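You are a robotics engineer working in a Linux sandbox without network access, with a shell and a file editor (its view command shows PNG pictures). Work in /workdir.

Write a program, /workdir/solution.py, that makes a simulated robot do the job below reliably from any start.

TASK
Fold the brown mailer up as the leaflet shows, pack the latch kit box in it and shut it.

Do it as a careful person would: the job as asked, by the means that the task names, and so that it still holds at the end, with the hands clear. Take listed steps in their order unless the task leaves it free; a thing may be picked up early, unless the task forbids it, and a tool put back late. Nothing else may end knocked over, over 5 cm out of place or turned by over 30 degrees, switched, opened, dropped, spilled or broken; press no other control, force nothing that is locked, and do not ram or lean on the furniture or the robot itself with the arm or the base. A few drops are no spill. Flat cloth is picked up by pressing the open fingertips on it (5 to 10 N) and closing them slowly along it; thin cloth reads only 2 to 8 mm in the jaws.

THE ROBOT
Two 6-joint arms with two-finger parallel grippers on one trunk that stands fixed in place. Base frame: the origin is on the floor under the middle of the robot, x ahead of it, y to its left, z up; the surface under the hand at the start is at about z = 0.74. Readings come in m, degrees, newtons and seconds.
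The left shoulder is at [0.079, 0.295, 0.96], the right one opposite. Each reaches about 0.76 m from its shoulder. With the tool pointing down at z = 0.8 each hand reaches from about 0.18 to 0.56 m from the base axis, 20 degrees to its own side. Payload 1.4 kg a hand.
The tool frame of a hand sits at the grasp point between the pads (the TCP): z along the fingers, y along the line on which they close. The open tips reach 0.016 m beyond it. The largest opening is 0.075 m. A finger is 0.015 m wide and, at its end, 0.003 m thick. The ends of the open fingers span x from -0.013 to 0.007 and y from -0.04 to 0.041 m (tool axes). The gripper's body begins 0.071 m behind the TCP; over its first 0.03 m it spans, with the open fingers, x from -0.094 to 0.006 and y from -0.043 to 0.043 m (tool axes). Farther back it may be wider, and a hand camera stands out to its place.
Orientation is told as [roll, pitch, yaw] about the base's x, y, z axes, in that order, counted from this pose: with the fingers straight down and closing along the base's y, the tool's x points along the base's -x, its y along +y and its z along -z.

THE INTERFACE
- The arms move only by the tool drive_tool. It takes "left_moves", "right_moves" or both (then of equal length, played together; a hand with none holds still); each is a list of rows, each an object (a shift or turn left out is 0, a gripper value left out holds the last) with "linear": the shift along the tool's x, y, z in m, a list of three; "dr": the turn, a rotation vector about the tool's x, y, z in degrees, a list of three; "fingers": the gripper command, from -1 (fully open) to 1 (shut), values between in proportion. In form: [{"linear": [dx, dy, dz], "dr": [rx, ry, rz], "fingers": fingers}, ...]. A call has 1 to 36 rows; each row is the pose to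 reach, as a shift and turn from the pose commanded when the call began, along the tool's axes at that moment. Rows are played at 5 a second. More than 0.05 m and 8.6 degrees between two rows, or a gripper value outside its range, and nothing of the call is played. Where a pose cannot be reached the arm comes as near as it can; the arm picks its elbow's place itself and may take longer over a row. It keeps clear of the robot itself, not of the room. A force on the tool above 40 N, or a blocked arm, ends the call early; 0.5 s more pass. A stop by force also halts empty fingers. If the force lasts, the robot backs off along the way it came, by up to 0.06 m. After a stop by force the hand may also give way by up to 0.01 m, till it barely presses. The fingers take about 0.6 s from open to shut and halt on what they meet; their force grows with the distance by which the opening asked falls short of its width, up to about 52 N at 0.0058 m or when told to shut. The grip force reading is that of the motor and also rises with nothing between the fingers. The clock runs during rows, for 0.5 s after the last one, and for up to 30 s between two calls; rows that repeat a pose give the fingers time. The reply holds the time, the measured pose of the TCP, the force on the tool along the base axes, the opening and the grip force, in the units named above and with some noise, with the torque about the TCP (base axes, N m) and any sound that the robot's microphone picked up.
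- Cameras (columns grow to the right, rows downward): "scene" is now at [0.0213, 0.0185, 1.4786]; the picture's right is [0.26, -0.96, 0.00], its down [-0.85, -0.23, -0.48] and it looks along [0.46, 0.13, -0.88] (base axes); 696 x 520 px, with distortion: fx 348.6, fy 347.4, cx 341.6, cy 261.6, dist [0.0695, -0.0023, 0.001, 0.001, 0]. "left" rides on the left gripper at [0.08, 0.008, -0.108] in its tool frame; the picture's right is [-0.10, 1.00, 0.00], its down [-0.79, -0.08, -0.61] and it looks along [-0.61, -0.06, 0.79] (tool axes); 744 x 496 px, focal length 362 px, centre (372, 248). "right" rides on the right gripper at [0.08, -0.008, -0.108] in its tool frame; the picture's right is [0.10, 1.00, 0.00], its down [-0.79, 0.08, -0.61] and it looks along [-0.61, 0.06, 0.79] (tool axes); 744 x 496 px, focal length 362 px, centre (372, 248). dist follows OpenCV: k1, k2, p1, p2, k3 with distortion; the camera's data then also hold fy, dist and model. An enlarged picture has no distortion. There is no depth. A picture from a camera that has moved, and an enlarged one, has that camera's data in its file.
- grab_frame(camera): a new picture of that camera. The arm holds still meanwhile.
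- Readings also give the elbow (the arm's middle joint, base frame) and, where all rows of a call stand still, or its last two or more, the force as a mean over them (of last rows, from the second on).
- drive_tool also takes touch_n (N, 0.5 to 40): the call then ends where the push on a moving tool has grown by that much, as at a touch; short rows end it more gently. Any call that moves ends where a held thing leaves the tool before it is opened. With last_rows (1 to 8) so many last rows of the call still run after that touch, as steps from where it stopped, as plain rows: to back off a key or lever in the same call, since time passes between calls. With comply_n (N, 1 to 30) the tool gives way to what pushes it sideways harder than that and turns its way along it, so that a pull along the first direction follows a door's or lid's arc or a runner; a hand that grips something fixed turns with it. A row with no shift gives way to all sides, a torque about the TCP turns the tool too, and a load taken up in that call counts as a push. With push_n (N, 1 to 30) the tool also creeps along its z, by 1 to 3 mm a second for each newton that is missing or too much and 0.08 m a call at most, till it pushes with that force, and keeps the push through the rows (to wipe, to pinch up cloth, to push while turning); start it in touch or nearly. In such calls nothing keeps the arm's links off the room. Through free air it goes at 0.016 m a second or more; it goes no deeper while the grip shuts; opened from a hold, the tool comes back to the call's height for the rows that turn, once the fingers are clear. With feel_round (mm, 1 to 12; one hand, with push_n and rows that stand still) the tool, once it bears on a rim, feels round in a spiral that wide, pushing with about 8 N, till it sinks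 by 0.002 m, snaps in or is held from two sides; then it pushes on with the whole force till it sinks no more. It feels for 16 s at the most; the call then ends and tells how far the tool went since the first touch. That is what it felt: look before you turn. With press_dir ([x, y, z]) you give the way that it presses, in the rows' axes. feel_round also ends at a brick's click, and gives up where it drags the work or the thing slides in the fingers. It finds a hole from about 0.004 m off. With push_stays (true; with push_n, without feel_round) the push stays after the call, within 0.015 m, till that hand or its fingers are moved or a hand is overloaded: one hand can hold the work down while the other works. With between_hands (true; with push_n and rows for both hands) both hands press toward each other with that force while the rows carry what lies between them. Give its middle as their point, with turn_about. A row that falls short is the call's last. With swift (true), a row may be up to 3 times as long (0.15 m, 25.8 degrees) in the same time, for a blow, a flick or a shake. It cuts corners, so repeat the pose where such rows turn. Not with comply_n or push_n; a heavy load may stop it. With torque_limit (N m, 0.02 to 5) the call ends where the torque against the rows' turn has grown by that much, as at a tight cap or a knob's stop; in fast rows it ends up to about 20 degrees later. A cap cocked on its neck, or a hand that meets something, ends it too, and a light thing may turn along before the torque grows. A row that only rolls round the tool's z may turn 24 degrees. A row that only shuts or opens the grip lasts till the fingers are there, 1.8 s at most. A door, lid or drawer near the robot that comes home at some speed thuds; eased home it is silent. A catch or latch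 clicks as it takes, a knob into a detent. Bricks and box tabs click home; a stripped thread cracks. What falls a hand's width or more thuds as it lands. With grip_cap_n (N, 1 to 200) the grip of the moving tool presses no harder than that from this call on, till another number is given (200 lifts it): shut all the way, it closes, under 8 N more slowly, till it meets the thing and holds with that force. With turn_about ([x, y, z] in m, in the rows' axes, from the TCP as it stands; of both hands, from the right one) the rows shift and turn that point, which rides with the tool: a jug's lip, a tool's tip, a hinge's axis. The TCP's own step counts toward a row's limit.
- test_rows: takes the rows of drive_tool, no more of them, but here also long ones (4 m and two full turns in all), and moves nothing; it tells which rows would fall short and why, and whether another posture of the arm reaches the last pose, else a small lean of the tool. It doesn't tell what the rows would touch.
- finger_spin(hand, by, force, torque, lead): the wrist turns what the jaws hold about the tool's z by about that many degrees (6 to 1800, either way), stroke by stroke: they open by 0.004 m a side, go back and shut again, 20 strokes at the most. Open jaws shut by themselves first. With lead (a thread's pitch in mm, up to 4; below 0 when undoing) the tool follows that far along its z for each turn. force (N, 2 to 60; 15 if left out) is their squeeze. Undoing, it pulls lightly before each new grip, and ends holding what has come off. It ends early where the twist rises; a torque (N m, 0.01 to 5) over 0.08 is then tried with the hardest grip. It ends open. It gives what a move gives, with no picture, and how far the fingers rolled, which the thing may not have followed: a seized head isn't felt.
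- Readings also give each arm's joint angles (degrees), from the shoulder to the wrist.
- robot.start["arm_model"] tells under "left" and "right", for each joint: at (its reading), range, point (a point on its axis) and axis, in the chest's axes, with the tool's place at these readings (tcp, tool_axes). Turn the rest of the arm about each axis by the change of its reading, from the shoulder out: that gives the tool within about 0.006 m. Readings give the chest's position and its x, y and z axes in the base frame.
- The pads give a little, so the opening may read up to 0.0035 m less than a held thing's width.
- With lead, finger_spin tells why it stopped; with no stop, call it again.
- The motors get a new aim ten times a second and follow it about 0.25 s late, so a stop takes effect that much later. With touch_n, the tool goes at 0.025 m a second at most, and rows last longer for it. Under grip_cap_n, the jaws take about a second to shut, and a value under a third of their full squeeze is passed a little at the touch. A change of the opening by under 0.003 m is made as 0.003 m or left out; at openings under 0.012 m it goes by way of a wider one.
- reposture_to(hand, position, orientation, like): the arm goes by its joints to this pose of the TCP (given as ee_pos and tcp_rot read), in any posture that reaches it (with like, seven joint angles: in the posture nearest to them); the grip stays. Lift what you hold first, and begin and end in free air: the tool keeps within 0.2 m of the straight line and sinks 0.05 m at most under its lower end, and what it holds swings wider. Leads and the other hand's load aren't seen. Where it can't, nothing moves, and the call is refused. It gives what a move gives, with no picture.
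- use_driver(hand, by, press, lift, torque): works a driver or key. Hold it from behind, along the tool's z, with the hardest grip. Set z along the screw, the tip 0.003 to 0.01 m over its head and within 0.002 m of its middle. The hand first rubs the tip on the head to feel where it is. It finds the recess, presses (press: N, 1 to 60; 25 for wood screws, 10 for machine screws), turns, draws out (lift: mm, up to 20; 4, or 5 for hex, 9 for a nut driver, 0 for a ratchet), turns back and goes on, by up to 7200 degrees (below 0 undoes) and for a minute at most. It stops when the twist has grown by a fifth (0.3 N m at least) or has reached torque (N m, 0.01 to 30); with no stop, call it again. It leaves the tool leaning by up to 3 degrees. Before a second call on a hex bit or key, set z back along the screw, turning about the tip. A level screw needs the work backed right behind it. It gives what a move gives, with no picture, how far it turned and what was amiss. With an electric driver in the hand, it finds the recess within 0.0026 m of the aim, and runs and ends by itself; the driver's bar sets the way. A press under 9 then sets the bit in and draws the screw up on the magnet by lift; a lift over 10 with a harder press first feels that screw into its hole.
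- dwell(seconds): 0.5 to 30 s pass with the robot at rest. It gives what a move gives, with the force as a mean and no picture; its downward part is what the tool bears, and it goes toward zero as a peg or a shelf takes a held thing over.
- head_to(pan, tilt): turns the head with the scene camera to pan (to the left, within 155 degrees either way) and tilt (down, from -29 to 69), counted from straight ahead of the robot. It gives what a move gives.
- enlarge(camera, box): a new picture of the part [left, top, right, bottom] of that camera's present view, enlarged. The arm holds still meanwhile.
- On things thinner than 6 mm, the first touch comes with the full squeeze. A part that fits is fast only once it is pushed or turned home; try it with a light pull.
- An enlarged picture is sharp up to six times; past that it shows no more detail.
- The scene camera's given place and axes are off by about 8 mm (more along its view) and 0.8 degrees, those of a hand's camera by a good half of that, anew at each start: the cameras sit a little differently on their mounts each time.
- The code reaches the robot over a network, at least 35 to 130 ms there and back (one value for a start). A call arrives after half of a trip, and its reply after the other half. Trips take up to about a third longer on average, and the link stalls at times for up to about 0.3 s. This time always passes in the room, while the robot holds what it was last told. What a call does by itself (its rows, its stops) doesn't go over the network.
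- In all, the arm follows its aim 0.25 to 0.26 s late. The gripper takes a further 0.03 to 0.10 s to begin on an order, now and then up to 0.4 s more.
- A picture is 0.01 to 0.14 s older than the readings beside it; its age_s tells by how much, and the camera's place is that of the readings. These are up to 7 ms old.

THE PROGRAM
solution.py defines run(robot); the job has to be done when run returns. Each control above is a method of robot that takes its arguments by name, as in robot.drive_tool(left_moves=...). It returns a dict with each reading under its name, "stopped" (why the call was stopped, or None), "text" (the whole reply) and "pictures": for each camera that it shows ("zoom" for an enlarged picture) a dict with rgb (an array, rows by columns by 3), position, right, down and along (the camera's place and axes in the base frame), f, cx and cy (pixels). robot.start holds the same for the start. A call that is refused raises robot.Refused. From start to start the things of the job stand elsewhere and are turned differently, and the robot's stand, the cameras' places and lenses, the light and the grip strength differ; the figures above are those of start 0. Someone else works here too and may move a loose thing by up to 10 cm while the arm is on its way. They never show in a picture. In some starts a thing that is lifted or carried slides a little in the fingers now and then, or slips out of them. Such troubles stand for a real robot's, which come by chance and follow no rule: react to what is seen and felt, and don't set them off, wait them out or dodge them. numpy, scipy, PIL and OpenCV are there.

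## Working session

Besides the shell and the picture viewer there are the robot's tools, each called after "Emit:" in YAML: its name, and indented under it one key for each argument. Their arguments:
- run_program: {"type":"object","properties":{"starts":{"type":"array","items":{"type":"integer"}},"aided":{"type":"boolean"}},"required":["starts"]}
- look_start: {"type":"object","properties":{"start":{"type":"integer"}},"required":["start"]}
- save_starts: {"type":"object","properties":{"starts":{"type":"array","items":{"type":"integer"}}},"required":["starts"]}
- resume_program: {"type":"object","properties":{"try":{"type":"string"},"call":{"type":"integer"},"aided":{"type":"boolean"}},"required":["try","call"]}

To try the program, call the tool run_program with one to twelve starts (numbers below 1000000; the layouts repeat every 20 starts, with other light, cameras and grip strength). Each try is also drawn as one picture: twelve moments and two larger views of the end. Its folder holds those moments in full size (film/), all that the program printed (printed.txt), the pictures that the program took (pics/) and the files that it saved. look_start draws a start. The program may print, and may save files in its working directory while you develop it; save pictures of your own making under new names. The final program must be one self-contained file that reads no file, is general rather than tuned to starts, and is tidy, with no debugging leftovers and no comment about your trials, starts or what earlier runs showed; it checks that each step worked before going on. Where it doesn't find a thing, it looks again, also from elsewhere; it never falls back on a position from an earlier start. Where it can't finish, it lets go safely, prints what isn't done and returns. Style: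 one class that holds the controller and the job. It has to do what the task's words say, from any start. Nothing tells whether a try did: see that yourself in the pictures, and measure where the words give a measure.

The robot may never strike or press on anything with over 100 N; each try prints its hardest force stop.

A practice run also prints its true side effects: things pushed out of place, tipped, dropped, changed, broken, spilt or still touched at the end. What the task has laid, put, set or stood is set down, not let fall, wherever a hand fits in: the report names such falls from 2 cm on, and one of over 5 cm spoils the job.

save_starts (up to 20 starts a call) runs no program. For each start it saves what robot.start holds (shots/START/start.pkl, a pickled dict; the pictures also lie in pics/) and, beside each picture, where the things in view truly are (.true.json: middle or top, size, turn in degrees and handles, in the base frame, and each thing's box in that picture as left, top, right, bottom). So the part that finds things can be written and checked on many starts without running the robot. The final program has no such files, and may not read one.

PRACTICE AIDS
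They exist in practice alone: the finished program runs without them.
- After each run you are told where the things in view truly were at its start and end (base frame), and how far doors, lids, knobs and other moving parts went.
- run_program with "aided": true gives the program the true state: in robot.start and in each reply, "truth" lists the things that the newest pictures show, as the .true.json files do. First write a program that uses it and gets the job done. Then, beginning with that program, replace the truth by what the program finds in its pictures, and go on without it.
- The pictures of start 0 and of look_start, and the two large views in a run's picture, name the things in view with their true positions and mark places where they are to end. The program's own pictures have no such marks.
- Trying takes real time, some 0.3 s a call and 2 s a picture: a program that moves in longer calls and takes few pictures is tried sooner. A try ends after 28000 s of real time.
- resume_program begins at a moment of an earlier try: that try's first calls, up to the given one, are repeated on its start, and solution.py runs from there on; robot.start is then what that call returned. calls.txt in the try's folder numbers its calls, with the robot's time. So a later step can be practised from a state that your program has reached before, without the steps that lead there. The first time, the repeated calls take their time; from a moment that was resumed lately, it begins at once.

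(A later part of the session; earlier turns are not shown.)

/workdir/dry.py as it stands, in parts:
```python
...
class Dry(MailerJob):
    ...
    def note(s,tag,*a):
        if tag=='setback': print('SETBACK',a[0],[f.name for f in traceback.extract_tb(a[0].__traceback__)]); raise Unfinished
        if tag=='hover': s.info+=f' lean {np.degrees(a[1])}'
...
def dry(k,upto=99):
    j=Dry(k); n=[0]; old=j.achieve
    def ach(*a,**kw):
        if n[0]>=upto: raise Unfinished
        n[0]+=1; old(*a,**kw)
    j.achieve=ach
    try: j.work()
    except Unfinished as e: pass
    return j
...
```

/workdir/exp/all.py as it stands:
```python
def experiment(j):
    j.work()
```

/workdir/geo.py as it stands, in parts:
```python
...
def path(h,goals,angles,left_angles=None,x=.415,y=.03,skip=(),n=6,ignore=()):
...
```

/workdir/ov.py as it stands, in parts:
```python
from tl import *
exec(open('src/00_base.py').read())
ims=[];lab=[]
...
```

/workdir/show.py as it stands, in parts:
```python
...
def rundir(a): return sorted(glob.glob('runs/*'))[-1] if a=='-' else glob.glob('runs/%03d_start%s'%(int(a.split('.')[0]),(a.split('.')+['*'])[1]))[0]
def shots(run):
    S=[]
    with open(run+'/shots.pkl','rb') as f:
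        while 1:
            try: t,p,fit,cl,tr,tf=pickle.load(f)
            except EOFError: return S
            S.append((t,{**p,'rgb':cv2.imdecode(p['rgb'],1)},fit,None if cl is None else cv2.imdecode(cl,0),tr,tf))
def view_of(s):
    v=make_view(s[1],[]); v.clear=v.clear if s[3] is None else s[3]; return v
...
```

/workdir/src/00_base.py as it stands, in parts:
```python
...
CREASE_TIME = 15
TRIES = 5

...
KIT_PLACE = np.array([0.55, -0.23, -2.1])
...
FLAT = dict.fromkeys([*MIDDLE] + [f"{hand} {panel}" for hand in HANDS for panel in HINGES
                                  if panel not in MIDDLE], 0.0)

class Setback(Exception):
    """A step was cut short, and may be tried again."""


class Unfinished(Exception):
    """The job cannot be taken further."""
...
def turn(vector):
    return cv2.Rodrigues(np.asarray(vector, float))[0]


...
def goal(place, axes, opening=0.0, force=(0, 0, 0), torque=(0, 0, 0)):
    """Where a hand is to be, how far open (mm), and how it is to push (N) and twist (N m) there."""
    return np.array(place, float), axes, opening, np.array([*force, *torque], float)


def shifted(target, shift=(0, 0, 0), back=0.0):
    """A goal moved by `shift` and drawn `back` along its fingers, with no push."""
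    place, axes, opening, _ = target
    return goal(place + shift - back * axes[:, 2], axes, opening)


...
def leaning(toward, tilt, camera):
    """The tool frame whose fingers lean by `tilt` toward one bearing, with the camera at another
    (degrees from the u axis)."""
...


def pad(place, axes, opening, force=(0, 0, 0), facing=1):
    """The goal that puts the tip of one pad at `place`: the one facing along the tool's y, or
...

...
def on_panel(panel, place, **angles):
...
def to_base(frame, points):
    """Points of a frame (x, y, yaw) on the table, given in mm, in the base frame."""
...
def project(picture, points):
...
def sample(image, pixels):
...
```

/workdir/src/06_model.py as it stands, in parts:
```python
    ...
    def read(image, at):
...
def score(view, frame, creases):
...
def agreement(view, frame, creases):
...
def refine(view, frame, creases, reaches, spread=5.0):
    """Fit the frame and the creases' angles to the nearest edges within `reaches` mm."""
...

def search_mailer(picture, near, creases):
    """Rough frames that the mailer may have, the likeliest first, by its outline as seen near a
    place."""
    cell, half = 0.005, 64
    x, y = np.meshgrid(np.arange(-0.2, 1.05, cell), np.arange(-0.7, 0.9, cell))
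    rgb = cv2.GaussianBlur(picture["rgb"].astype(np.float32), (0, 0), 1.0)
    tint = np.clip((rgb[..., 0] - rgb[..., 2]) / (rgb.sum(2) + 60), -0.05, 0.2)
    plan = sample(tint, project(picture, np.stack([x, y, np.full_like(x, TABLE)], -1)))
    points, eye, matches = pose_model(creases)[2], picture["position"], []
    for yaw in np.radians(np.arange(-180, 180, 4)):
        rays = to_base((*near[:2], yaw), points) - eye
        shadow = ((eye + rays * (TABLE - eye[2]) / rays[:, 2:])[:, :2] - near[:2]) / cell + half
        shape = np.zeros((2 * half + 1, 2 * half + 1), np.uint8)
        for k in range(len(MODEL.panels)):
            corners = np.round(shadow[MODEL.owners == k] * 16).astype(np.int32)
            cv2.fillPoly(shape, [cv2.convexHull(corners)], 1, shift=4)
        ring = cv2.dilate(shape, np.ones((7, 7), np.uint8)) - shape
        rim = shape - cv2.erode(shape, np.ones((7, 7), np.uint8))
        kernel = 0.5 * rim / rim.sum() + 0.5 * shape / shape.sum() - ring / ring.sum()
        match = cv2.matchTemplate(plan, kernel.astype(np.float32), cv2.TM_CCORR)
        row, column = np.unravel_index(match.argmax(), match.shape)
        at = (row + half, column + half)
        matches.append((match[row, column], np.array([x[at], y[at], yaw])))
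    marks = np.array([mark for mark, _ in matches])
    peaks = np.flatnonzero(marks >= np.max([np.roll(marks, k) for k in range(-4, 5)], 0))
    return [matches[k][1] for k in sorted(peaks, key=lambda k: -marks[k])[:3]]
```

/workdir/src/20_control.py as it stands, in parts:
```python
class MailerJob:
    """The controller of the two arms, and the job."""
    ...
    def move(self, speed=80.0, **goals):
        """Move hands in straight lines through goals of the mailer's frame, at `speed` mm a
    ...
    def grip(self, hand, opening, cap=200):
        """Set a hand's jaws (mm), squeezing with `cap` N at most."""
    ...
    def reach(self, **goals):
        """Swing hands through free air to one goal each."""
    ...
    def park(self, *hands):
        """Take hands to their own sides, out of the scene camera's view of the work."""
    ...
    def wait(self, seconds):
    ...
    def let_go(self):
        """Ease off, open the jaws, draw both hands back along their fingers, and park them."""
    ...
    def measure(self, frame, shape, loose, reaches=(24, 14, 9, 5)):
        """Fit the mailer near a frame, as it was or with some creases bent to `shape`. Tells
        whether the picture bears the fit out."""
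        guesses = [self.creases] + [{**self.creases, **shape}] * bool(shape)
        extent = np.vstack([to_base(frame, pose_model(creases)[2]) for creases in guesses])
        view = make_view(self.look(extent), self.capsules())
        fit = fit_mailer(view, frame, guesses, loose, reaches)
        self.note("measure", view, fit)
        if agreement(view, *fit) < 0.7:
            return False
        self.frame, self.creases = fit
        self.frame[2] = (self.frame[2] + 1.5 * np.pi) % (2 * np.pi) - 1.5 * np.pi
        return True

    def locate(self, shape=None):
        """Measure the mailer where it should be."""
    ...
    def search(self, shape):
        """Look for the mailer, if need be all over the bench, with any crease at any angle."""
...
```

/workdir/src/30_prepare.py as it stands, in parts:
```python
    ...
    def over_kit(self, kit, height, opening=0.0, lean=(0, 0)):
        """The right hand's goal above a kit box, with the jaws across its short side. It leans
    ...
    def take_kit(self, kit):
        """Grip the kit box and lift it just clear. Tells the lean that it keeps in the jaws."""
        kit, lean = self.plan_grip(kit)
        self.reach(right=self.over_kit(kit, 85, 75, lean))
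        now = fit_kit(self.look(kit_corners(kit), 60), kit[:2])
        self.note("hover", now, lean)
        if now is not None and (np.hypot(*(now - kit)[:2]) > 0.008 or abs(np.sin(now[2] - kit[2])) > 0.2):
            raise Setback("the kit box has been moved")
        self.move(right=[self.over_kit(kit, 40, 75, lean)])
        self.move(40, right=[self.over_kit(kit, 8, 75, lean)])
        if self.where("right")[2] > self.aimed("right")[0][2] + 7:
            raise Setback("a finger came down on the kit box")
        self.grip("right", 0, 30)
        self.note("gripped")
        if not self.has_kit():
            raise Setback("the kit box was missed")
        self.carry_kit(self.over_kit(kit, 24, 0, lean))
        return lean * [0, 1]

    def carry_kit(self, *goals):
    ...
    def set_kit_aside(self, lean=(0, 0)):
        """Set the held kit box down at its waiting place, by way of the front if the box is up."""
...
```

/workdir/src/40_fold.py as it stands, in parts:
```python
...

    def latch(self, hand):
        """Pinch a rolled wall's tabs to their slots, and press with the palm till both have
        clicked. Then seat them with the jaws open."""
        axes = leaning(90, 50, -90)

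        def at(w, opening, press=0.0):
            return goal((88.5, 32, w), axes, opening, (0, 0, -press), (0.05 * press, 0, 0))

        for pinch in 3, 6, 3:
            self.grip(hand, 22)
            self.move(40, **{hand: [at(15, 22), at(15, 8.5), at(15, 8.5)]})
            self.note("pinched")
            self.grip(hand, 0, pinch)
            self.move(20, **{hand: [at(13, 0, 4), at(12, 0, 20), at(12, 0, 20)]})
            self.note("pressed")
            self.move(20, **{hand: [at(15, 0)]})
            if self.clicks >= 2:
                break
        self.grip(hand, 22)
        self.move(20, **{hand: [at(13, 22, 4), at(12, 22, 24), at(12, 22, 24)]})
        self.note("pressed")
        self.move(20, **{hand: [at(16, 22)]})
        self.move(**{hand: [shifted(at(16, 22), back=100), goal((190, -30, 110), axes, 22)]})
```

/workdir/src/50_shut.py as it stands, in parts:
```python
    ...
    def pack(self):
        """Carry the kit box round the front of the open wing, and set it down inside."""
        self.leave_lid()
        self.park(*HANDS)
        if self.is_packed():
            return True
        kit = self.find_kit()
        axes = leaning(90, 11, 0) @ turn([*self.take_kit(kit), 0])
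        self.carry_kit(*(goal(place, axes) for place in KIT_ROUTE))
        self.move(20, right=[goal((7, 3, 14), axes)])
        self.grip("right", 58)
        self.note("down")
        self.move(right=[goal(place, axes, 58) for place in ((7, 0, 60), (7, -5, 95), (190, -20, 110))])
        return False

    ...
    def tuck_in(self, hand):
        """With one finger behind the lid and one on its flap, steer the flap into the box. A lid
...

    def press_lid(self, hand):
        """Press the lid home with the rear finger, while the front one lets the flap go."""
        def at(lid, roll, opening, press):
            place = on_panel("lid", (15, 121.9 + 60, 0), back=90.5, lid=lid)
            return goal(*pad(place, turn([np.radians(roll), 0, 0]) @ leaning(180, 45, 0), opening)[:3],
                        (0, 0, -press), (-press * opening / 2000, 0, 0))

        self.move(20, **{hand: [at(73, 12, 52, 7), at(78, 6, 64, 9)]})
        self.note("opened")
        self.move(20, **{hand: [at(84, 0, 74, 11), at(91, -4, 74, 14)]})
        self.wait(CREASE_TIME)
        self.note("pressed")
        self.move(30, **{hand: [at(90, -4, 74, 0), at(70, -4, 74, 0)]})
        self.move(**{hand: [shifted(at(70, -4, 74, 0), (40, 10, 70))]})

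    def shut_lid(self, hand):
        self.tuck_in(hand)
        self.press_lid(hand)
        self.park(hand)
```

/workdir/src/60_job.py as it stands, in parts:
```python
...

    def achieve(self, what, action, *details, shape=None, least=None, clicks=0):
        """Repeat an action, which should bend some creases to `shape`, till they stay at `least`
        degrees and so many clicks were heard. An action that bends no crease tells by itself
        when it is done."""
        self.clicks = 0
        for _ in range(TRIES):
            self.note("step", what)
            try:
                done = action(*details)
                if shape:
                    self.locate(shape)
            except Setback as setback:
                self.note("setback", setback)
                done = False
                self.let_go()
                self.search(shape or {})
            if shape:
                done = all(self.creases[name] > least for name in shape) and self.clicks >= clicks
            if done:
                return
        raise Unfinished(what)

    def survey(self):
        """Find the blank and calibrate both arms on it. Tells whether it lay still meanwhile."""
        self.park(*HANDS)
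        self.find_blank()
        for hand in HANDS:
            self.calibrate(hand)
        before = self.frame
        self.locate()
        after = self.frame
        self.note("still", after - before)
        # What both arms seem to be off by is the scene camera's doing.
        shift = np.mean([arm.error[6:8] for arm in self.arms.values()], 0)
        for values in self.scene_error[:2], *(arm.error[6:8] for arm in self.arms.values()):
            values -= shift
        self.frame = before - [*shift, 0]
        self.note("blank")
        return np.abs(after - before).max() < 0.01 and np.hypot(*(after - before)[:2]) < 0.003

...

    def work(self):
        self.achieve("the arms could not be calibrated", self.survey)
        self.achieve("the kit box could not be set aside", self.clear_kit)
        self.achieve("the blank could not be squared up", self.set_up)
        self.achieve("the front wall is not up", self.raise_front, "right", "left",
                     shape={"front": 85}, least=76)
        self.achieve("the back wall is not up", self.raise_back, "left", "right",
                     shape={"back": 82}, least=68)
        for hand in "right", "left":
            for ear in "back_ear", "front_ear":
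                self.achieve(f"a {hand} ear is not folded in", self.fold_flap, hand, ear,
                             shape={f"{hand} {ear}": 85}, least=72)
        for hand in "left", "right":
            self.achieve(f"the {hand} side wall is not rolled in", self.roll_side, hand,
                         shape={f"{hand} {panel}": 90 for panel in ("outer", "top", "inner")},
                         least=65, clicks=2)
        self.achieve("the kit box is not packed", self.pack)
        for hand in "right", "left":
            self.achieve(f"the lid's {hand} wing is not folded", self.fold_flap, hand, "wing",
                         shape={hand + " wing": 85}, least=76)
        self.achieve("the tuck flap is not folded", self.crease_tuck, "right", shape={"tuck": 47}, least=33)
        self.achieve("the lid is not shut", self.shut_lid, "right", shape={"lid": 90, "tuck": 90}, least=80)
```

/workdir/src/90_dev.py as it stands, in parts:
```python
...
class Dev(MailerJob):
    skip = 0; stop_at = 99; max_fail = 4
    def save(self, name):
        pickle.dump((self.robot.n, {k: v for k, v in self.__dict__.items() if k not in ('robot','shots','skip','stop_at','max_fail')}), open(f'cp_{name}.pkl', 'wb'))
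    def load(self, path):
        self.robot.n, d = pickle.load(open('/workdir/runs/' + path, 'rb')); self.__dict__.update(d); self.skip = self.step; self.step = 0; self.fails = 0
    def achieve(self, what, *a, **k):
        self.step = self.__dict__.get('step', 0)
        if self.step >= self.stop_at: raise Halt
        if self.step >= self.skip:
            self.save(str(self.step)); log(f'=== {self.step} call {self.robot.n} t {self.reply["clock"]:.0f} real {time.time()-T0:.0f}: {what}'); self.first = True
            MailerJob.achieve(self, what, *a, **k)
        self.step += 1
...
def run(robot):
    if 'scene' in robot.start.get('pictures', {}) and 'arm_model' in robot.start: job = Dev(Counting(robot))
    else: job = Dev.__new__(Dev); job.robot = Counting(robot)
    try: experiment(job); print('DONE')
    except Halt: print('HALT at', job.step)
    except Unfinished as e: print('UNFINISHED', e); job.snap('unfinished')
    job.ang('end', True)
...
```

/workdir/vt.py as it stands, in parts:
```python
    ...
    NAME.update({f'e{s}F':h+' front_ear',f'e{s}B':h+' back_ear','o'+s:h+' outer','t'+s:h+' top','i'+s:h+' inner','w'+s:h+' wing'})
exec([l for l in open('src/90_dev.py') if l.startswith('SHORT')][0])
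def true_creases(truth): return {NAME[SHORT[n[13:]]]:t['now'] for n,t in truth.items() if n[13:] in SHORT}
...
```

View /workdir/v/a.png

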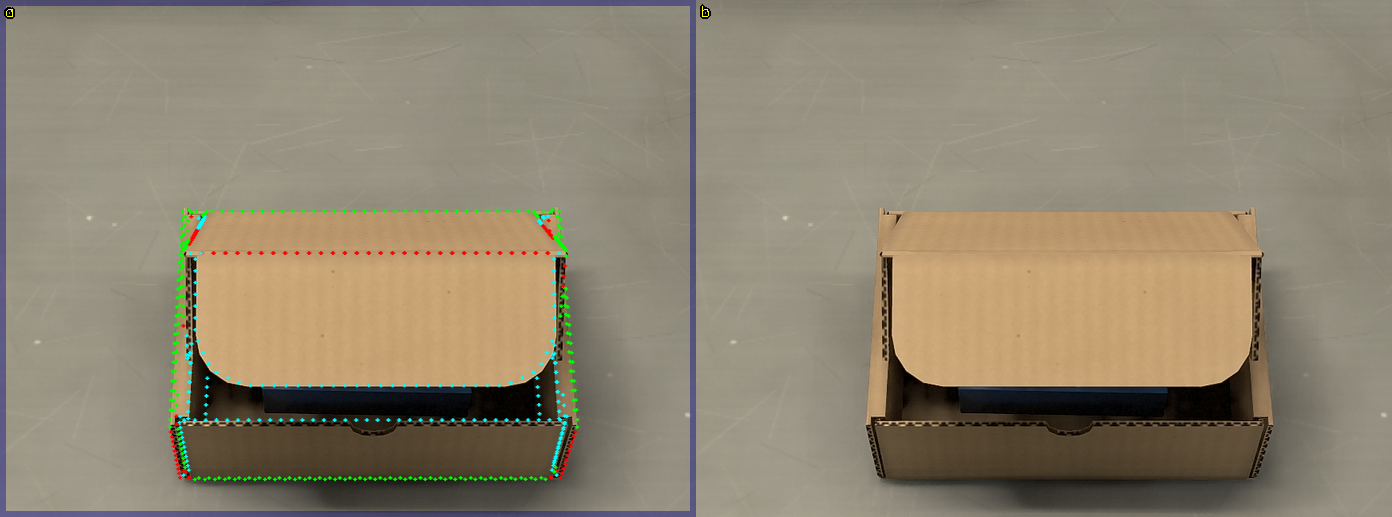

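```bash
cd /workdir; export OMP_NUM_THREADS=1; cat > /tmp/j3.py <<'E'
import sys; sys.path.insert(0,'/workdir')
from show import *
np.set_printoptions(precision=2)
for r in sorted(glob.glob('runs/08[59]_*')):
    for s in shots(r):
        if s[0]!='m15': continue
        v=view_of(s); f,c=s[2]
        if agreement(v,f,c)<.7: continue
        u,w=np.meshgrid(np.arange(-60,61,4.),np.arange(-56,53,2.))
        L=np.median(sample(v.light,project(v.picture,to_base(f,np.stack([u,w,np.full_like(u,63.5)],-1)))),1)
        d=L-np.median(L)
        print(r[5:], 'lid %.0f'%c['lid'], 'front',d[:7], 'range(-50..) %.3f'%np.ptp(d[3:]), 'step %.3f'%np.abs(d[5:]-d[3:-2]).max())
E
python3 /tmp/j3.py
```

```text
085_start0 lid 91 front [-0.09 -0.03 -0.02 -0.02 -0.01 -0.02 -0.02] range(-50..) 0.065 step 0.010
085_start1 lid 92 front [-0.11 -0.05 -0.02 -0.02 -0.02 -0.03 -0.02] range(-50..) 0.078 step 0.011
085_start10 lid 96 front [-0.09 -0.03 -0.   -0.02 -0.01 -0.01 -0.02] range(-50..) 0.061 step 0.012
085_start11 lid 92 front [-0.08 -0.02  0.   -0.    0.   -0.   -0.01] range(-50..) 0.061 step 0.016
085_start2 lid 93 front [-0.07 -0.04 -0.01 -0.   -0.01 -0.01 -0.01] range(-50..) 0.058 step 0.014
085_start3 lid 92 front [-0.12 -0.08 -0.05 -0.04 -0.04 -0.05 -0.05] range(-50..) 0.109 step 0.014
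085_start4 lid 92 front [-0.11 -0.07 -0.05 -0.05 -0.05 -0.05 -0.04] range(-50..) 0.088 step 0.019
085_start5 lid 91 front [-0.1  -0.04 -0.02 -0.02 -0.02 -0.02 -0.02] range(-50..) 0.064 step 0.013
085_start6 lid 92 front [-0.09 -0.06 -0.03 -0.01 -0.02 -0.02 -0.02] range(-50..) 0.083 step 0.016
085_start7 lid 96 front [-0.1  -0.04 -0.02 -0.02 -0.02 -0.03 -0.02] range(-50..) 0.087 step 0.011
085_start8 lid 92 front [-0.08 -0.03 -0.01 -0.01 -0.02 -0.01 -0.01] range(-50..) 0.063 step 0.014
085_start9 lid 88 front [-0.07 -0.08 -0.08 -0.06 -0.04 -0.06 -0.06] range(-50..) 1.815 step 0.988
089_start12 lid 96 front [-0.09 -0.03 -0.   -0.   -0.    0.   -0.  ] range(-50..) 0.047 step 0.010
089_start14 lid -0 front [ 0.15  0.   -0.83 -0.79 -0.74 -0.63 -0.55] range(-50..) 1.560 step 0.750
089_start14 lid 91 front [-0.07 -0.01  0.01  0.   -0.    0.   -0.  ] range(-50..) 0.051 step 0.014
089_start15 lid 96 front [-0.12 -0.05 -0.02 -0.02 -0.02 -0.02 -0.02] range(-50..) 0.074 step 0.012
089_start16 lid 97 front [-0.11 -0.03 -0.   -0.01 -0.01 -0.01 -0.01] range(-50..) 0.063 step 0.015
089_start17 lid 89 front [-1.73 -2.23 -2.2  -2.16 -1.99 -1.95 -1.92] range(-50..) 2.186 step 1.486
089_start18 lid 96 front [-0.12 -0.05 -0.01 -0.01 -0.02 -0.01 -0.01] range(-50..) 0.061 step 0.010
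089_start19 lid 97 front [-0.1  -0.04 -0.01 -0.01 -0.01 -0.01 -0.02] range(-50..) 0.059 step 0.011
089_start20 lid 88 front [-0.11 -0.42 -0.77 -0.68 -0.58 -0.53 -0.5 ] range(-50..) 1.488 step 0.735
089_start20 lid 89 front [-0.1  -0.37 -0.78 -0.69 -0.6  -0.56 -0.49] range(-50..) 1.498 step 0.917
089_start20 lid 90 front [-0.12 -0.4  -0.78 -0.71 -0.64 -0.57 -0.53] range(-50..) 1.488 step 0.732
089_start20 lid 90 front [-0.14 -0.48 -0.77 -0.69 -0.63 -0.57 -0.52] range(-50..) 1.471 step 0.720
089_start21 lid 92 front [-0.1  -0.04 -0.02 -0.02 -0.02 -0.02 -0.02] range(-50..) 0.075 step 0.013
089_start23 lid 89 front [-0.89 -0.72 -0.68 -0.67 -0.67 -0.68 -0.67] range(-50..) 0.694 step 0.554
```

```bash
cd /workdir; export OMP_NUM_THREADS=1; cat > /tmp/j4.py <<'E'
import sys; sys.path.insert(0,'/workdir')
from show import *
import time
BOX={n:89.7 for n in FLAT if n not in('lid','tuck')}; BOX.update({'back':90.5,'left wing':87,'right wing':87})
for spec in '89.17/-1 89.23/-1 89.20/-7 89.20/-1 89.14/-2 85.9/-1'.split():
    r,i=spec.split('/'); s=shots(rundir(r))[int(i)]; v=view_of(s); f,c=s[2]
    if r=='85.9': f=f+[0,0,np.pi]
    for off in 0,.004,-.004:
        t0=time.time(); f0=f+[off,off/2,0]
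        fits=[]
        for lid in range(2,85,6):
            g=max(({**BOX,'lid':lid,'tuck':t} for t in range(45,126,8)),key=lambda g:score(v,f0,g))
            fits.append(refine(v,f0,g,(9,5,3),3.0))
        fits.sort(key=lambda x:-score(v,*x))
        print(spec,off,[(round(score(v,*x)),round(x[1]['lid']),round(x[1]['tuck'])) for x in fits[:5]],'%.1fs'%(time.time()-t0), None if s[5] is None else ((fits[0][0]-s[5])*[1000,1000,57.3]))
E
python3 /tmp/j4.py
```

```text
89.17/-1 0 [(62, 40, 69), (61, 75, 130), (60, 75, 117), (52, 66, 127), (52, 56, 119)] 1.9s [-6.9 -0.6 -0.2]
89.17/-1 0.004 [(61, 75, 130), (60, 40, 62), (52, 59, 121), (51, 66, 127), (43, 46, 103)] 1.8s [-6.9 -1.5 -0.3]
89.17/-1 -0.004 [(60, 74, 117), (60, 74, 117), (60, 75, 117), (58, 41, 92), (57, 40, 62)] 1.9s [-6.8 -1.6 -0.3]
89.23/-1 0 [(71, 66, 110), (71, 67, 109), (60, 68, 101), (54, 87, 117), (48, 49, 125)] 1.8s [-2.  -3.6 -0.8]
89.23/-1 0.004 [(60, 68, 101), (60, 67, 101), (49, 53, 128), (47, 45, 119), (47, 40, 45)] 1.8s [-2.1 -3.6 -0.8]
89.23/-1 -0.004 [(71, 67, 109), (63, 68, 117), (62, 68, 117), (54, 88, 117), (47, 37, 61)] 1.8s [-2.  -3.6 -0.8]
89.20/-7 0 [(97, 14, 65), (84, 9, 93), (63, 20, 46), (45, 33, 117), (45, 68, 125)] 1.9s [-12.5  -2.9  -0.7]
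89.20/-7 0.004 [(98, 13, 69), (84, 9, 93), (64, 20, 45), (51, 49, 100), (49, 36, 124)] 1.9s [-12.6  -2.8  -0.6]
89.20/-7 -0.004 [(97, 14, 65), (81, 9, 85), (57, 3, 117), (46, 37, 53), (44, 32, 52)] 1.9s [-12.6  -2.9  -0.6]
89.20/-1 0 [(88, 14, 65), (76, 9, 93), (55, 20, 45), (41, 68, 125), (40, 51, 111)] 1.9s [-12.6  -3.1  -0.6]
89.20/-1 0.004 [(90, 13, 69), (76, 9, 93), (55, 20, 45), (45, 36, 124), (44, 49, 100)] 1.9s [-12.6  -3.   -0.6]
89.20/-1 -0.004 [(88, 14, 65), (72, 9, 85), (48, 3, 117), (42, 37, 53), (38, 21, 101)] 1.9s [-12.6  -3.1  -0.6]
89.14/-2 0 [(89, 14, 65), (73, 9, 85), (52, 75, 118), (45, 51, 94), (44, 81, 117)] 1.9s [3.2 1.1 0.2]
89.14/-2 0.004 [(90, 13, 68), (72, 9, 101), (56, 20, 46), (47, 36, 124), (46, 50, 99)] 1.9s [3.1 1.2 0.3]
89.14/-2 -0.004 [(89, 8, 74), (62, 13, 53), (53, 75, 118), (47, 3, 117), (45, 67, 114)] 2.0s [3.1 1.3 0.3]
85.9/-1 0 [(65, 36, 92), (62, 67, 117), (62, 67, 127), (55, 74, 119), (49, 43, 115)] 2.1s [ -3.4   2.  360.4]
85.9/-1 0.004 [(66, 36, 69), (45, 41, 53), (42, 46, 86), (41, 68, 75), (41, 29, 93)] 1.9s [ -3.5   2.2 360.4]
85.9/-1 -0.004 [(66, 35, 85), (63, 36, 100), (57, 74, 121), (54, 67, 109), (53, 67, 109)] 1.8s [ -3.4   2.1 360.4]
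```

```bash
cd /workdir; export OMP_NUM_THREADS=1; python3 - <<'E'
import re
p='src/06_model.py'; s=open(p).read()
new='''def fit_lid(view, frame):
    """The frame and the creases of the finished box, whose lid may be anywhere. Edges alone can
    take a lid that is ajar for a shut one. Shut, it covers the opening with evenly lit card; with
    just its flap in, it leaves no gap that is darker than the front wall."""
    def light(rows):
        points = [[(u, v, w) for u in range(-60, 61, 4)] for v, w in rows]
        return np.median(sample(view.light, project(view.picture, to_base(frame, points))), 1)

    cover, wall = light((v, 63.5) for v in range(-50, 51, 2)), light([(-60.5, 40)])[0]
    box = dict.fromkeys(FLAT, 90.0)
    if np.ptp(cover) < 0.3:
        return frame, box
    if cover.min() > wall - 0.3:
        return frame, {**box, "lid": 70.0, "tuck": 103.0}
    guesses = [max(({**box, "lid": lid, "tuck": tuck} for tuck in range(45, 86, 8)),
                   key=lambda creases: score(view, frame, creases)) for lid in range(2, 57, 6)]
    return max((refine(view, frame, creases, (9, 5, 3), 3.0) for creases in guesses),
               key=lambda fit: score(view, *fit))


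def search_mailer('''
s=s.replace('def search_mailer(',new,1); open(p,'w').write(s)
E
cat > /tmp/j5.py <<'E'
import sys; sys.path.insert(0,'/workdir')
from show import *
np.set_printoptions(precision=2)
for r in sorted(glob.glob('runs/08[59]_*')):
    for s in shots(r):
        if s[0]!='m15': continue
        v=view_of(s); f,c=s[2]
        if '085_start9' in r: f=f+[0,0,np.pi]
        def light(rows):
            points = [[(u, a, w) for u in range(-60, 61, 4)] for a, w in rows]
            return np.median(sample(v.light, project(v.picture, to_base(f, points))), 1)
        cover, wall = light((a, 63.5) for a in range(-50, 51, 2)), light([(-60.5, 40)])[0]
        ff,cc=fit_lid(v,f)
        print(r[5:], 'lid %.0f tuck %.0f agr %.2f -> %.2f'%(cc['lid'],cc['tuck'],agreement(v,f,c),agreement(v,ff,cc)),'min-wall %.2f max-wall %.2f'%(cover.min()-wall,cover.max()-wall))
E
python3 /tmp/j5.py
```

```text
085_start0 lid 90 tuck 90 agr 0.94 -> 0.85 min-wall 0.81 max-wall 0.87
085_start1 lid 90 tuck 90 agr 0.92 -> 0.83 min-wall 0.95 max-wall 1.03
085_start10 lid 90 tuck 90 agr 0.93 -> 0.84 min-wall 0.80 max-wall 0.86
085_start11 lid 90 tuck 90 agr 0.93 -> 0.85 min-wall 0.81 max-wall 0.87
085_start2 lid 90 tuck 90 agr 0.65 -> 0.52 min-wall -0.19 max-wall 0.06
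085_start2 lid 90 tuck 90 agr 0.92 -> 0.84 min-wall 0.86 max-wall 0.91
085_start3 lid 90 tuck 90 agr 0.95 -> 0.86 min-wall 0.65 max-wall 0.75
085_start4 lid 90 tuck 90 agr 0.95 -> 0.86 min-wall 0.81 max-wall 0.89
085_start5 lid 90 tuck 90 agr 0.93 -> 0.85 min-wall 0.90 max-wall 0.96
085_start6 lid 90 tuck 90 agr 0.94 -> 0.90 min-wall 0.81 max-wall 0.89
085_start7 lid 90 tuck 90 agr 0.94 -> 0.85 min-wall 0.82 max-wall 0.90
085_start8 lid 90 tuck 90 agr 0.93 -> 0.84 min-wall 0.83 max-wall 0.89
085_start9 lid 90 tuck 90 agr 0.15 -> 0.13 min-wall -0.12 max-wall 0.00
085_start9 lid 9 tuck 85 agr 0.09 -> 0.13 min-wall -0.46 max-wall 0.00
085_start9 lid 36 tuck 85 agr 0.70 -> 0.80 min-wall -0.80 max-wall 1.01
089_start12 lid 90 tuck 90 agr 0.93 -> 0.84 min-wall 0.84 max-wall 0.89
089_start14 lid 70 tuck 103 agr 0.39 -> 0.26 min-wall -0.24 max-wall 1.23
089_start14 lid 14 tuck 65 agr 0.90 -> 0.90 min-wall -0.98 max-wall 0.58
089_start14 lid 90 tuck 90 agr 0.95 -> 0.88 min-wall 0.54 max-wall 0.59
089_start15 lid 90 tuck 90 agr 0.95 -> 0.86 min-wall 0.71 max-wall 0.78
089_start16 lid 90 tuck 90 agr 0.92 -> 0.84 min-wall 0.77 max-wall 0.82
089_start17 lid 40 tuck 69 agr 0.82 -> 0.81 min-wall -1.20 max-wall 0.99
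089_start18 lid 90 tuck 90 agr 0.93 -> 0.84 min-wall 0.80 max-wall 0.86
089_start19 lid 90 tuck 90 agr 0.91 -> 0.82 min-wall 0.94 max-wall 0.99
089_start20 lid 13 tuck 69 agr 0.87 -> 0.93 min-wall -0.77 max-wall 0.72
089_start20 lid 13 tuck 69 agr 0.85 -> 0.89 min-wall -0.81 max-wall 0.69
089_start20 lid 13 tuck 69 agr 0.85 -> 0.90 min-wall -0.81 max-wall 0.68
089_start20 lid 13 tuck 69 agr 0.86 -> 0.90 min-wall -0.80 max-wall 0.68
089_start21 lid 90 tuck 90 agr 0.94 -> 0.85 min-wall 0.84 max-wall 0.91
089_start23 lid 70 tuck 103 agr 0.84 -> 0.89 min-wall 0.25 max-wall 0.95
```

```bash
cd /workdir; export OMP_NUM_THREADS=1; python3 - <<'E'
def sub(p,a,b):
    s=open(p).read(); assert s.count(a)==1,(p,a,s.count(a)); open(p,'w').write(s.replace(a,b))
sub('src/06_model.py','''    if np.ptp(cover) < 0.3:
        return frame, box
''','''    if np.ptp(cover) < 0.3:
        return refine(view, frame, box, (3, 3), 3.0)
''')
sub('src/20_control.py','''        self.note("measure", view, fit)
''','''        if "lid" in shape:
            fit = fit_lid(view, fit[0])
        self.note("measure", view, fit)
''')
sub('src/00_base.py','TRIES = 5','TRIES = 7')
sub('src/30_prepare.py','''        self.move(40, right=[self.over_kit(kit, 8, 75, lean)])
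''','''        self.move(40, right=[self.over_kit(kit, 8, 75, lean)] * 4)
''')
sub('src/50_shut.py','''        axes = leaning(90, 11, 0) @ turn([*self.take_kit(kit), 0])
        self.carry_kit(''','''        lean = self.take_kit(kit)
        if np.hypot(*(kit - KIT_PLACE)[:2]) > 0.04:
            self.set_kit_aside(lean)
            return False
        self.locate()
        axes = leaning(90, 11, 0) @ turn([*lean, 0])
        self.carry_kit(''')
sub('src/50_shut.py','''"""Carry the kit box round the front of the open wing, and set it down inside."""''','''"""Carry the kit box round the front of the open wing, and set it down inside. If it has
        strayed, it is first put back at its waiting place. Tells whether it was inside already."""''')
s=open('src/50_shut.py').read()
i=s.index('    def press_lid'); 
s=s[:i]+'''    def shut_lid(self, hand):
        """Tuck the flap in unless it is in, and press the lid home with the rear finger."""
        def at(lid, roll, opening, press):
            place = on_panel("lid", (15, 121.9 + 60, 0), back=90.5, lid=lid)
            return goal(*pad(place, turn([np.radians(roll), 0, 0]) @ leaning(180, 45, 0), opening)[:3],
                        (0, 0, -press), (-press * opening / 2000, 0, 0))

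        if self.creases["lid"] < 65:
            self.tuck_in(hand)
            self.move(20, **{hand: [at(73, 12, 52, 7), at(78, 6, 64, 9)]})
        else:
            self.reach(**{hand: shifted(at(55, 0, 74, 0), (40, 0, 70))})
            self.move(50, **{hand: [at(55, 0, 74, 0), at(72, 0, 74, 5)]})
        self.note("opened")
        self.move(20, **{hand: [at(84, 0, 74, 11), at(91, -4, 74, 14)]})
        self.wait(CREASE_TIME)
        self.note("pressed")
        self.move(30, **{hand: [at(90, -4, 74, 0), at(70, -4, 74, 0)]})
        self.move(**{hand: [shifted(at(70, -4, 74, 0), (40, 10, 70))]})
        self.park(hand)

'''
open('src/50_shut.py','w').write(s)
s=open('src/40_fold.py').read()
i=s.index('    def latch')
s=s[:i]+'''    def latch(self, hand):
        """Pinch a rolled wall's tabs to their slots and press with the palm, then seat them with
        the jaws open, till both have clicked."""
        axes = leaning(90, 50, -90)

        def at(w, opening, press=0.0):
            return goal((88.5, 32, w), axes, opening, (0, 0, -press), (0.05 * press, 0, 0))

        for _ in range(2):
            for pinch in 3, 6, 3:
                self.grip(hand, 22)
                self.move(40, **{hand: [at(15, 22), at(15, 8.5), at(15, 8.5)]})
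                self.note("pinched")
                self.grip(hand, 0, pinch)
                self.move(20, **{hand: [at(13, 0, 4), at(12, 0, 20), at(12, 0, 20)]})
                self.note("pressed")
                self.move(20, **{hand: [at(15, 0)]})
                if self.clicks >= 2:
                    break
            self.grip(hand, 22)
            self.move(20, **{hand: [at(13, 22, 4), at(12, 22, 24), at(12, 22, 24)]})
            self.note("pressed")
            self.move(20, **{hand: [at(16, 22)]})
            if self.clicks >= 2:
                break
        self.move(**{hand: [shifted(at(16, 22), back=100), goal((190, -30, 110), axes, 22)]})

'''
open('src/40_fold.py','w').write(s)
s=open('src/60_job.py').read()
i=s.index('    def achieve'); k=s.index('    def survey'); w=s.index('    def work')
s=s[:i]+'''    def achieve(self, step):
        """Repeat a step's action till its creases stay bent and its clicks were heard. An action
        that bends no crease tells by itself when it is done."""
        self.clicks = 0
        for _ in range(TRIES):
            self.note("step", step.name)
            try:
                done = step.action(*step.details)
                if step.shape:
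                    self.locate(step.shape)
            except Setback as setback:
                self.note("setback", setback)
                done = False
                self.let_go()
                self.search(step.shape)
            if step.shape:
                done = (all(self.creases[name] > step.least for name in step.shape)
                        and self.clicks >= step.clicks)
            if done:
                return
        raise Unfinished(f"{TRIES} attempts to {step.name} failed")

'''+s[k:w]+'''    def steps(self):
        """The job, in the leaflet's order."""
        yield Step("calibrate the arms", self.survey)
        yield Step("set the kit box aside", self.clear_kit)
        yield Step("square the blank up", self.set_up)
        yield Step("raise the front wall", self.raise_front, ("right", "left"), {"front": 85}, 76)
        yield Step("raise the back wall", self.raise_back, ("left", "right"), {"back": 82}, 68)
        for hand in "right", "left":
            for end in "back", "front":
                yield Step(f"fold the {hand} {end} ear in", self.fold_flap, (hand, end + "_ear"),
                           {f"{hand} {end}_ear": 85}, 72)
        for hand in "left", "right":
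            yield Step(f"roll the {hand} side wall in", self.roll_side, (hand,),
                       {f"{hand} {panel}": 90 for panel in ("outer", "top", "inner")}, 65, clicks=2)
        yield Step("pack the kit box", self.pack)
        for hand in "right", "left":
            yield Step(f"fold the lid's {hand} wing", self.fold_flap, (hand, "wing"), {hand + " wing": 85}, 76)
        yield Step("fold the tuck flap", self.crease_tuck, ("right",), {"tuck": 47}, 33)
        yield Step("shut the lid", self.shut_lid, ("right",), {"lid": 90, "tuck": 90}, 80)

    def work(self):
        steps = list(self.steps())
        for number, step in enumerate(steps):
            try:
                self.achieve(step)
            except (Unfinished, self.robot.Refused) as reason:
                self.let_go()
                print(f"Stopped: {reason}. Not done:", ", ".join(left.name for left in steps[number:]))
                return
        print("The mailer is folded, packed and shut.")


def run(robot):
    MailerJob(robot).work()
'''
open('src/60_job.py','w').write(s)
sub('src/00_base.py','''import re
from contextlib''','''import re
from collections import namedtuple
from contextlib''')
sub('src/00_base.py','''

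class Setback(Exception):''','''
# A step of the job: an action with its details, the angles to which it should bend some creases,
# the least angle that they must keep, and the clicks that must be heard.
Step = namedtuple("Step", "name action details shape least clicks", defaults=((), {}, 0, 0))


class Setback(Exception):''')
sub('src/90_dev.py','''    def achieve(self, what, *a, **k):''','''    def achieve(self, st):
        what = st.name''')
sub('src/90_dev.py','MailerJob.achieve(self, what, *a, **k)','MailerJob.achieve(self, st)')
sub('src/90_dev.py',"max_fail = 4","max_fail = 9")
sub('src/90_dev.py',"experiment(job); print('DONE')","experiment(job)")
E
sed -i 's/    except Unfinished as e: pass/    except Unfinished as e: pass/; s/if n\[0\]>=upto: raise Unfinished/if n[0]>=upto: raise KeyboardInterrupt/; s/except Unfinished as e: pass/except KeyboardInterrupt: pass/' dry.py
python3 dry.py | head -3; cat exp/all.py; ls exp | tail -20; cat exp/$(ls -t exp | sed -n 3p)
```

```text
The mailer is folded, packed and shut.
1993 312  7 7 lean [0. 0.] 7 7 lean [ 0. -0.] {'crease_tuck right': 2}
1 [  33.9   13.6 -118. ] [ 33.2 -18.2 139. ]  7 7 lean [ 0. -0.] 7 7 {}
def experiment(j):
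    j.work()
prep.py
r1.py
r2.py
s1.py
s2.py
s3.py
s4.py
s5.py
s6.py
s7.py
t1.py
t2.py
t5.py
t6.py
t7.py
t8.py
u1.py
v1.py
w1.py
w2.py
def side_look(j, tag):
    j.snap(tag); j.snap(tag, 'left')
def experiment(j):
    t = j.robot.start['clock']
    if t > 800:
        j.load('085_start9/cp_15.pkl'); h = 'right'
        j.reach(left=G((150, -45, 135), O(172, 45, -8), 75))
        side_look(j, 'a')
        old = j.note
        def note(tag, *a):
            old(tag, *a)
            if tag in ('opened', 'pressed') or tag == 'sweep' and a[0] > 130:
                j.snap(f'{tag}{a[0] if a else ""}', 'left')
            if tag == 'pressed': j.snap(tag)
        j.note = note
        j.tuck_in(h); j.press_lid(h); side_look(j, 'z'); j.ang('after')
    else:
        j.load('085_start7/cp_9.pkl' if t < 590 else '085_start2/cp_10.pkl')
        j.stop_at = 11; j.work()
```

```bash
cd /workdir; ls; ls src; wc -l src/*; cat mk.sh
```

```text
clear.py
dry.py
exp
geo.py
mk.sh
o.py
o2.py
old
ov.py
pics
rng.py
runs
shots
show.py
smoke.py
solution.py
src
start0
sum.py
tl.py
v
vt.py
00_base.py
05_kit.py
06_model.py
07_moves.py
20_control.py
30_prepare.py
40_fold.py
50_shut.py
60_job.py
90_dev.py
  455 src/00_base.py
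   28 src/05_kit.py
  228 src/06_model.py
   61 src/07_moves.py
  325 src/20_control.py
  120 src/30_prepare.py
  300 src/40_fold.py
   98 src/50_shut.py
   81 src/60_job.py
  100 src/90_dev.py
 1796 total
#!/bin/bash
# build a development solution.py: mk.sh exp/<file>.py
cd /workdir; cat src/[0-8]*.py src/9*.py $1 > solution.py; python3 -c "import ast;ast.parse(open('solution.py').read())"
Batches run in PARALLEL (>=4). ~1.8k tokens per start in reply. sum.py RUN [regex]. Out of reach in last row resets the command.
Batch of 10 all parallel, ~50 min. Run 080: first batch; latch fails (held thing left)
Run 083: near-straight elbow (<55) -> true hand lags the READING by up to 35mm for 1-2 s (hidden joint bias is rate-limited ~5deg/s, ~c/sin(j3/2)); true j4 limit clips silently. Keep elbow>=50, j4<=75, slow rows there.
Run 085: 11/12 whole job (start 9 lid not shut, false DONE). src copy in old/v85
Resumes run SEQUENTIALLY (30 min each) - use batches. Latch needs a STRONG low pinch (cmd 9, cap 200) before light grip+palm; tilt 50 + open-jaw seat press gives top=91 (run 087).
```

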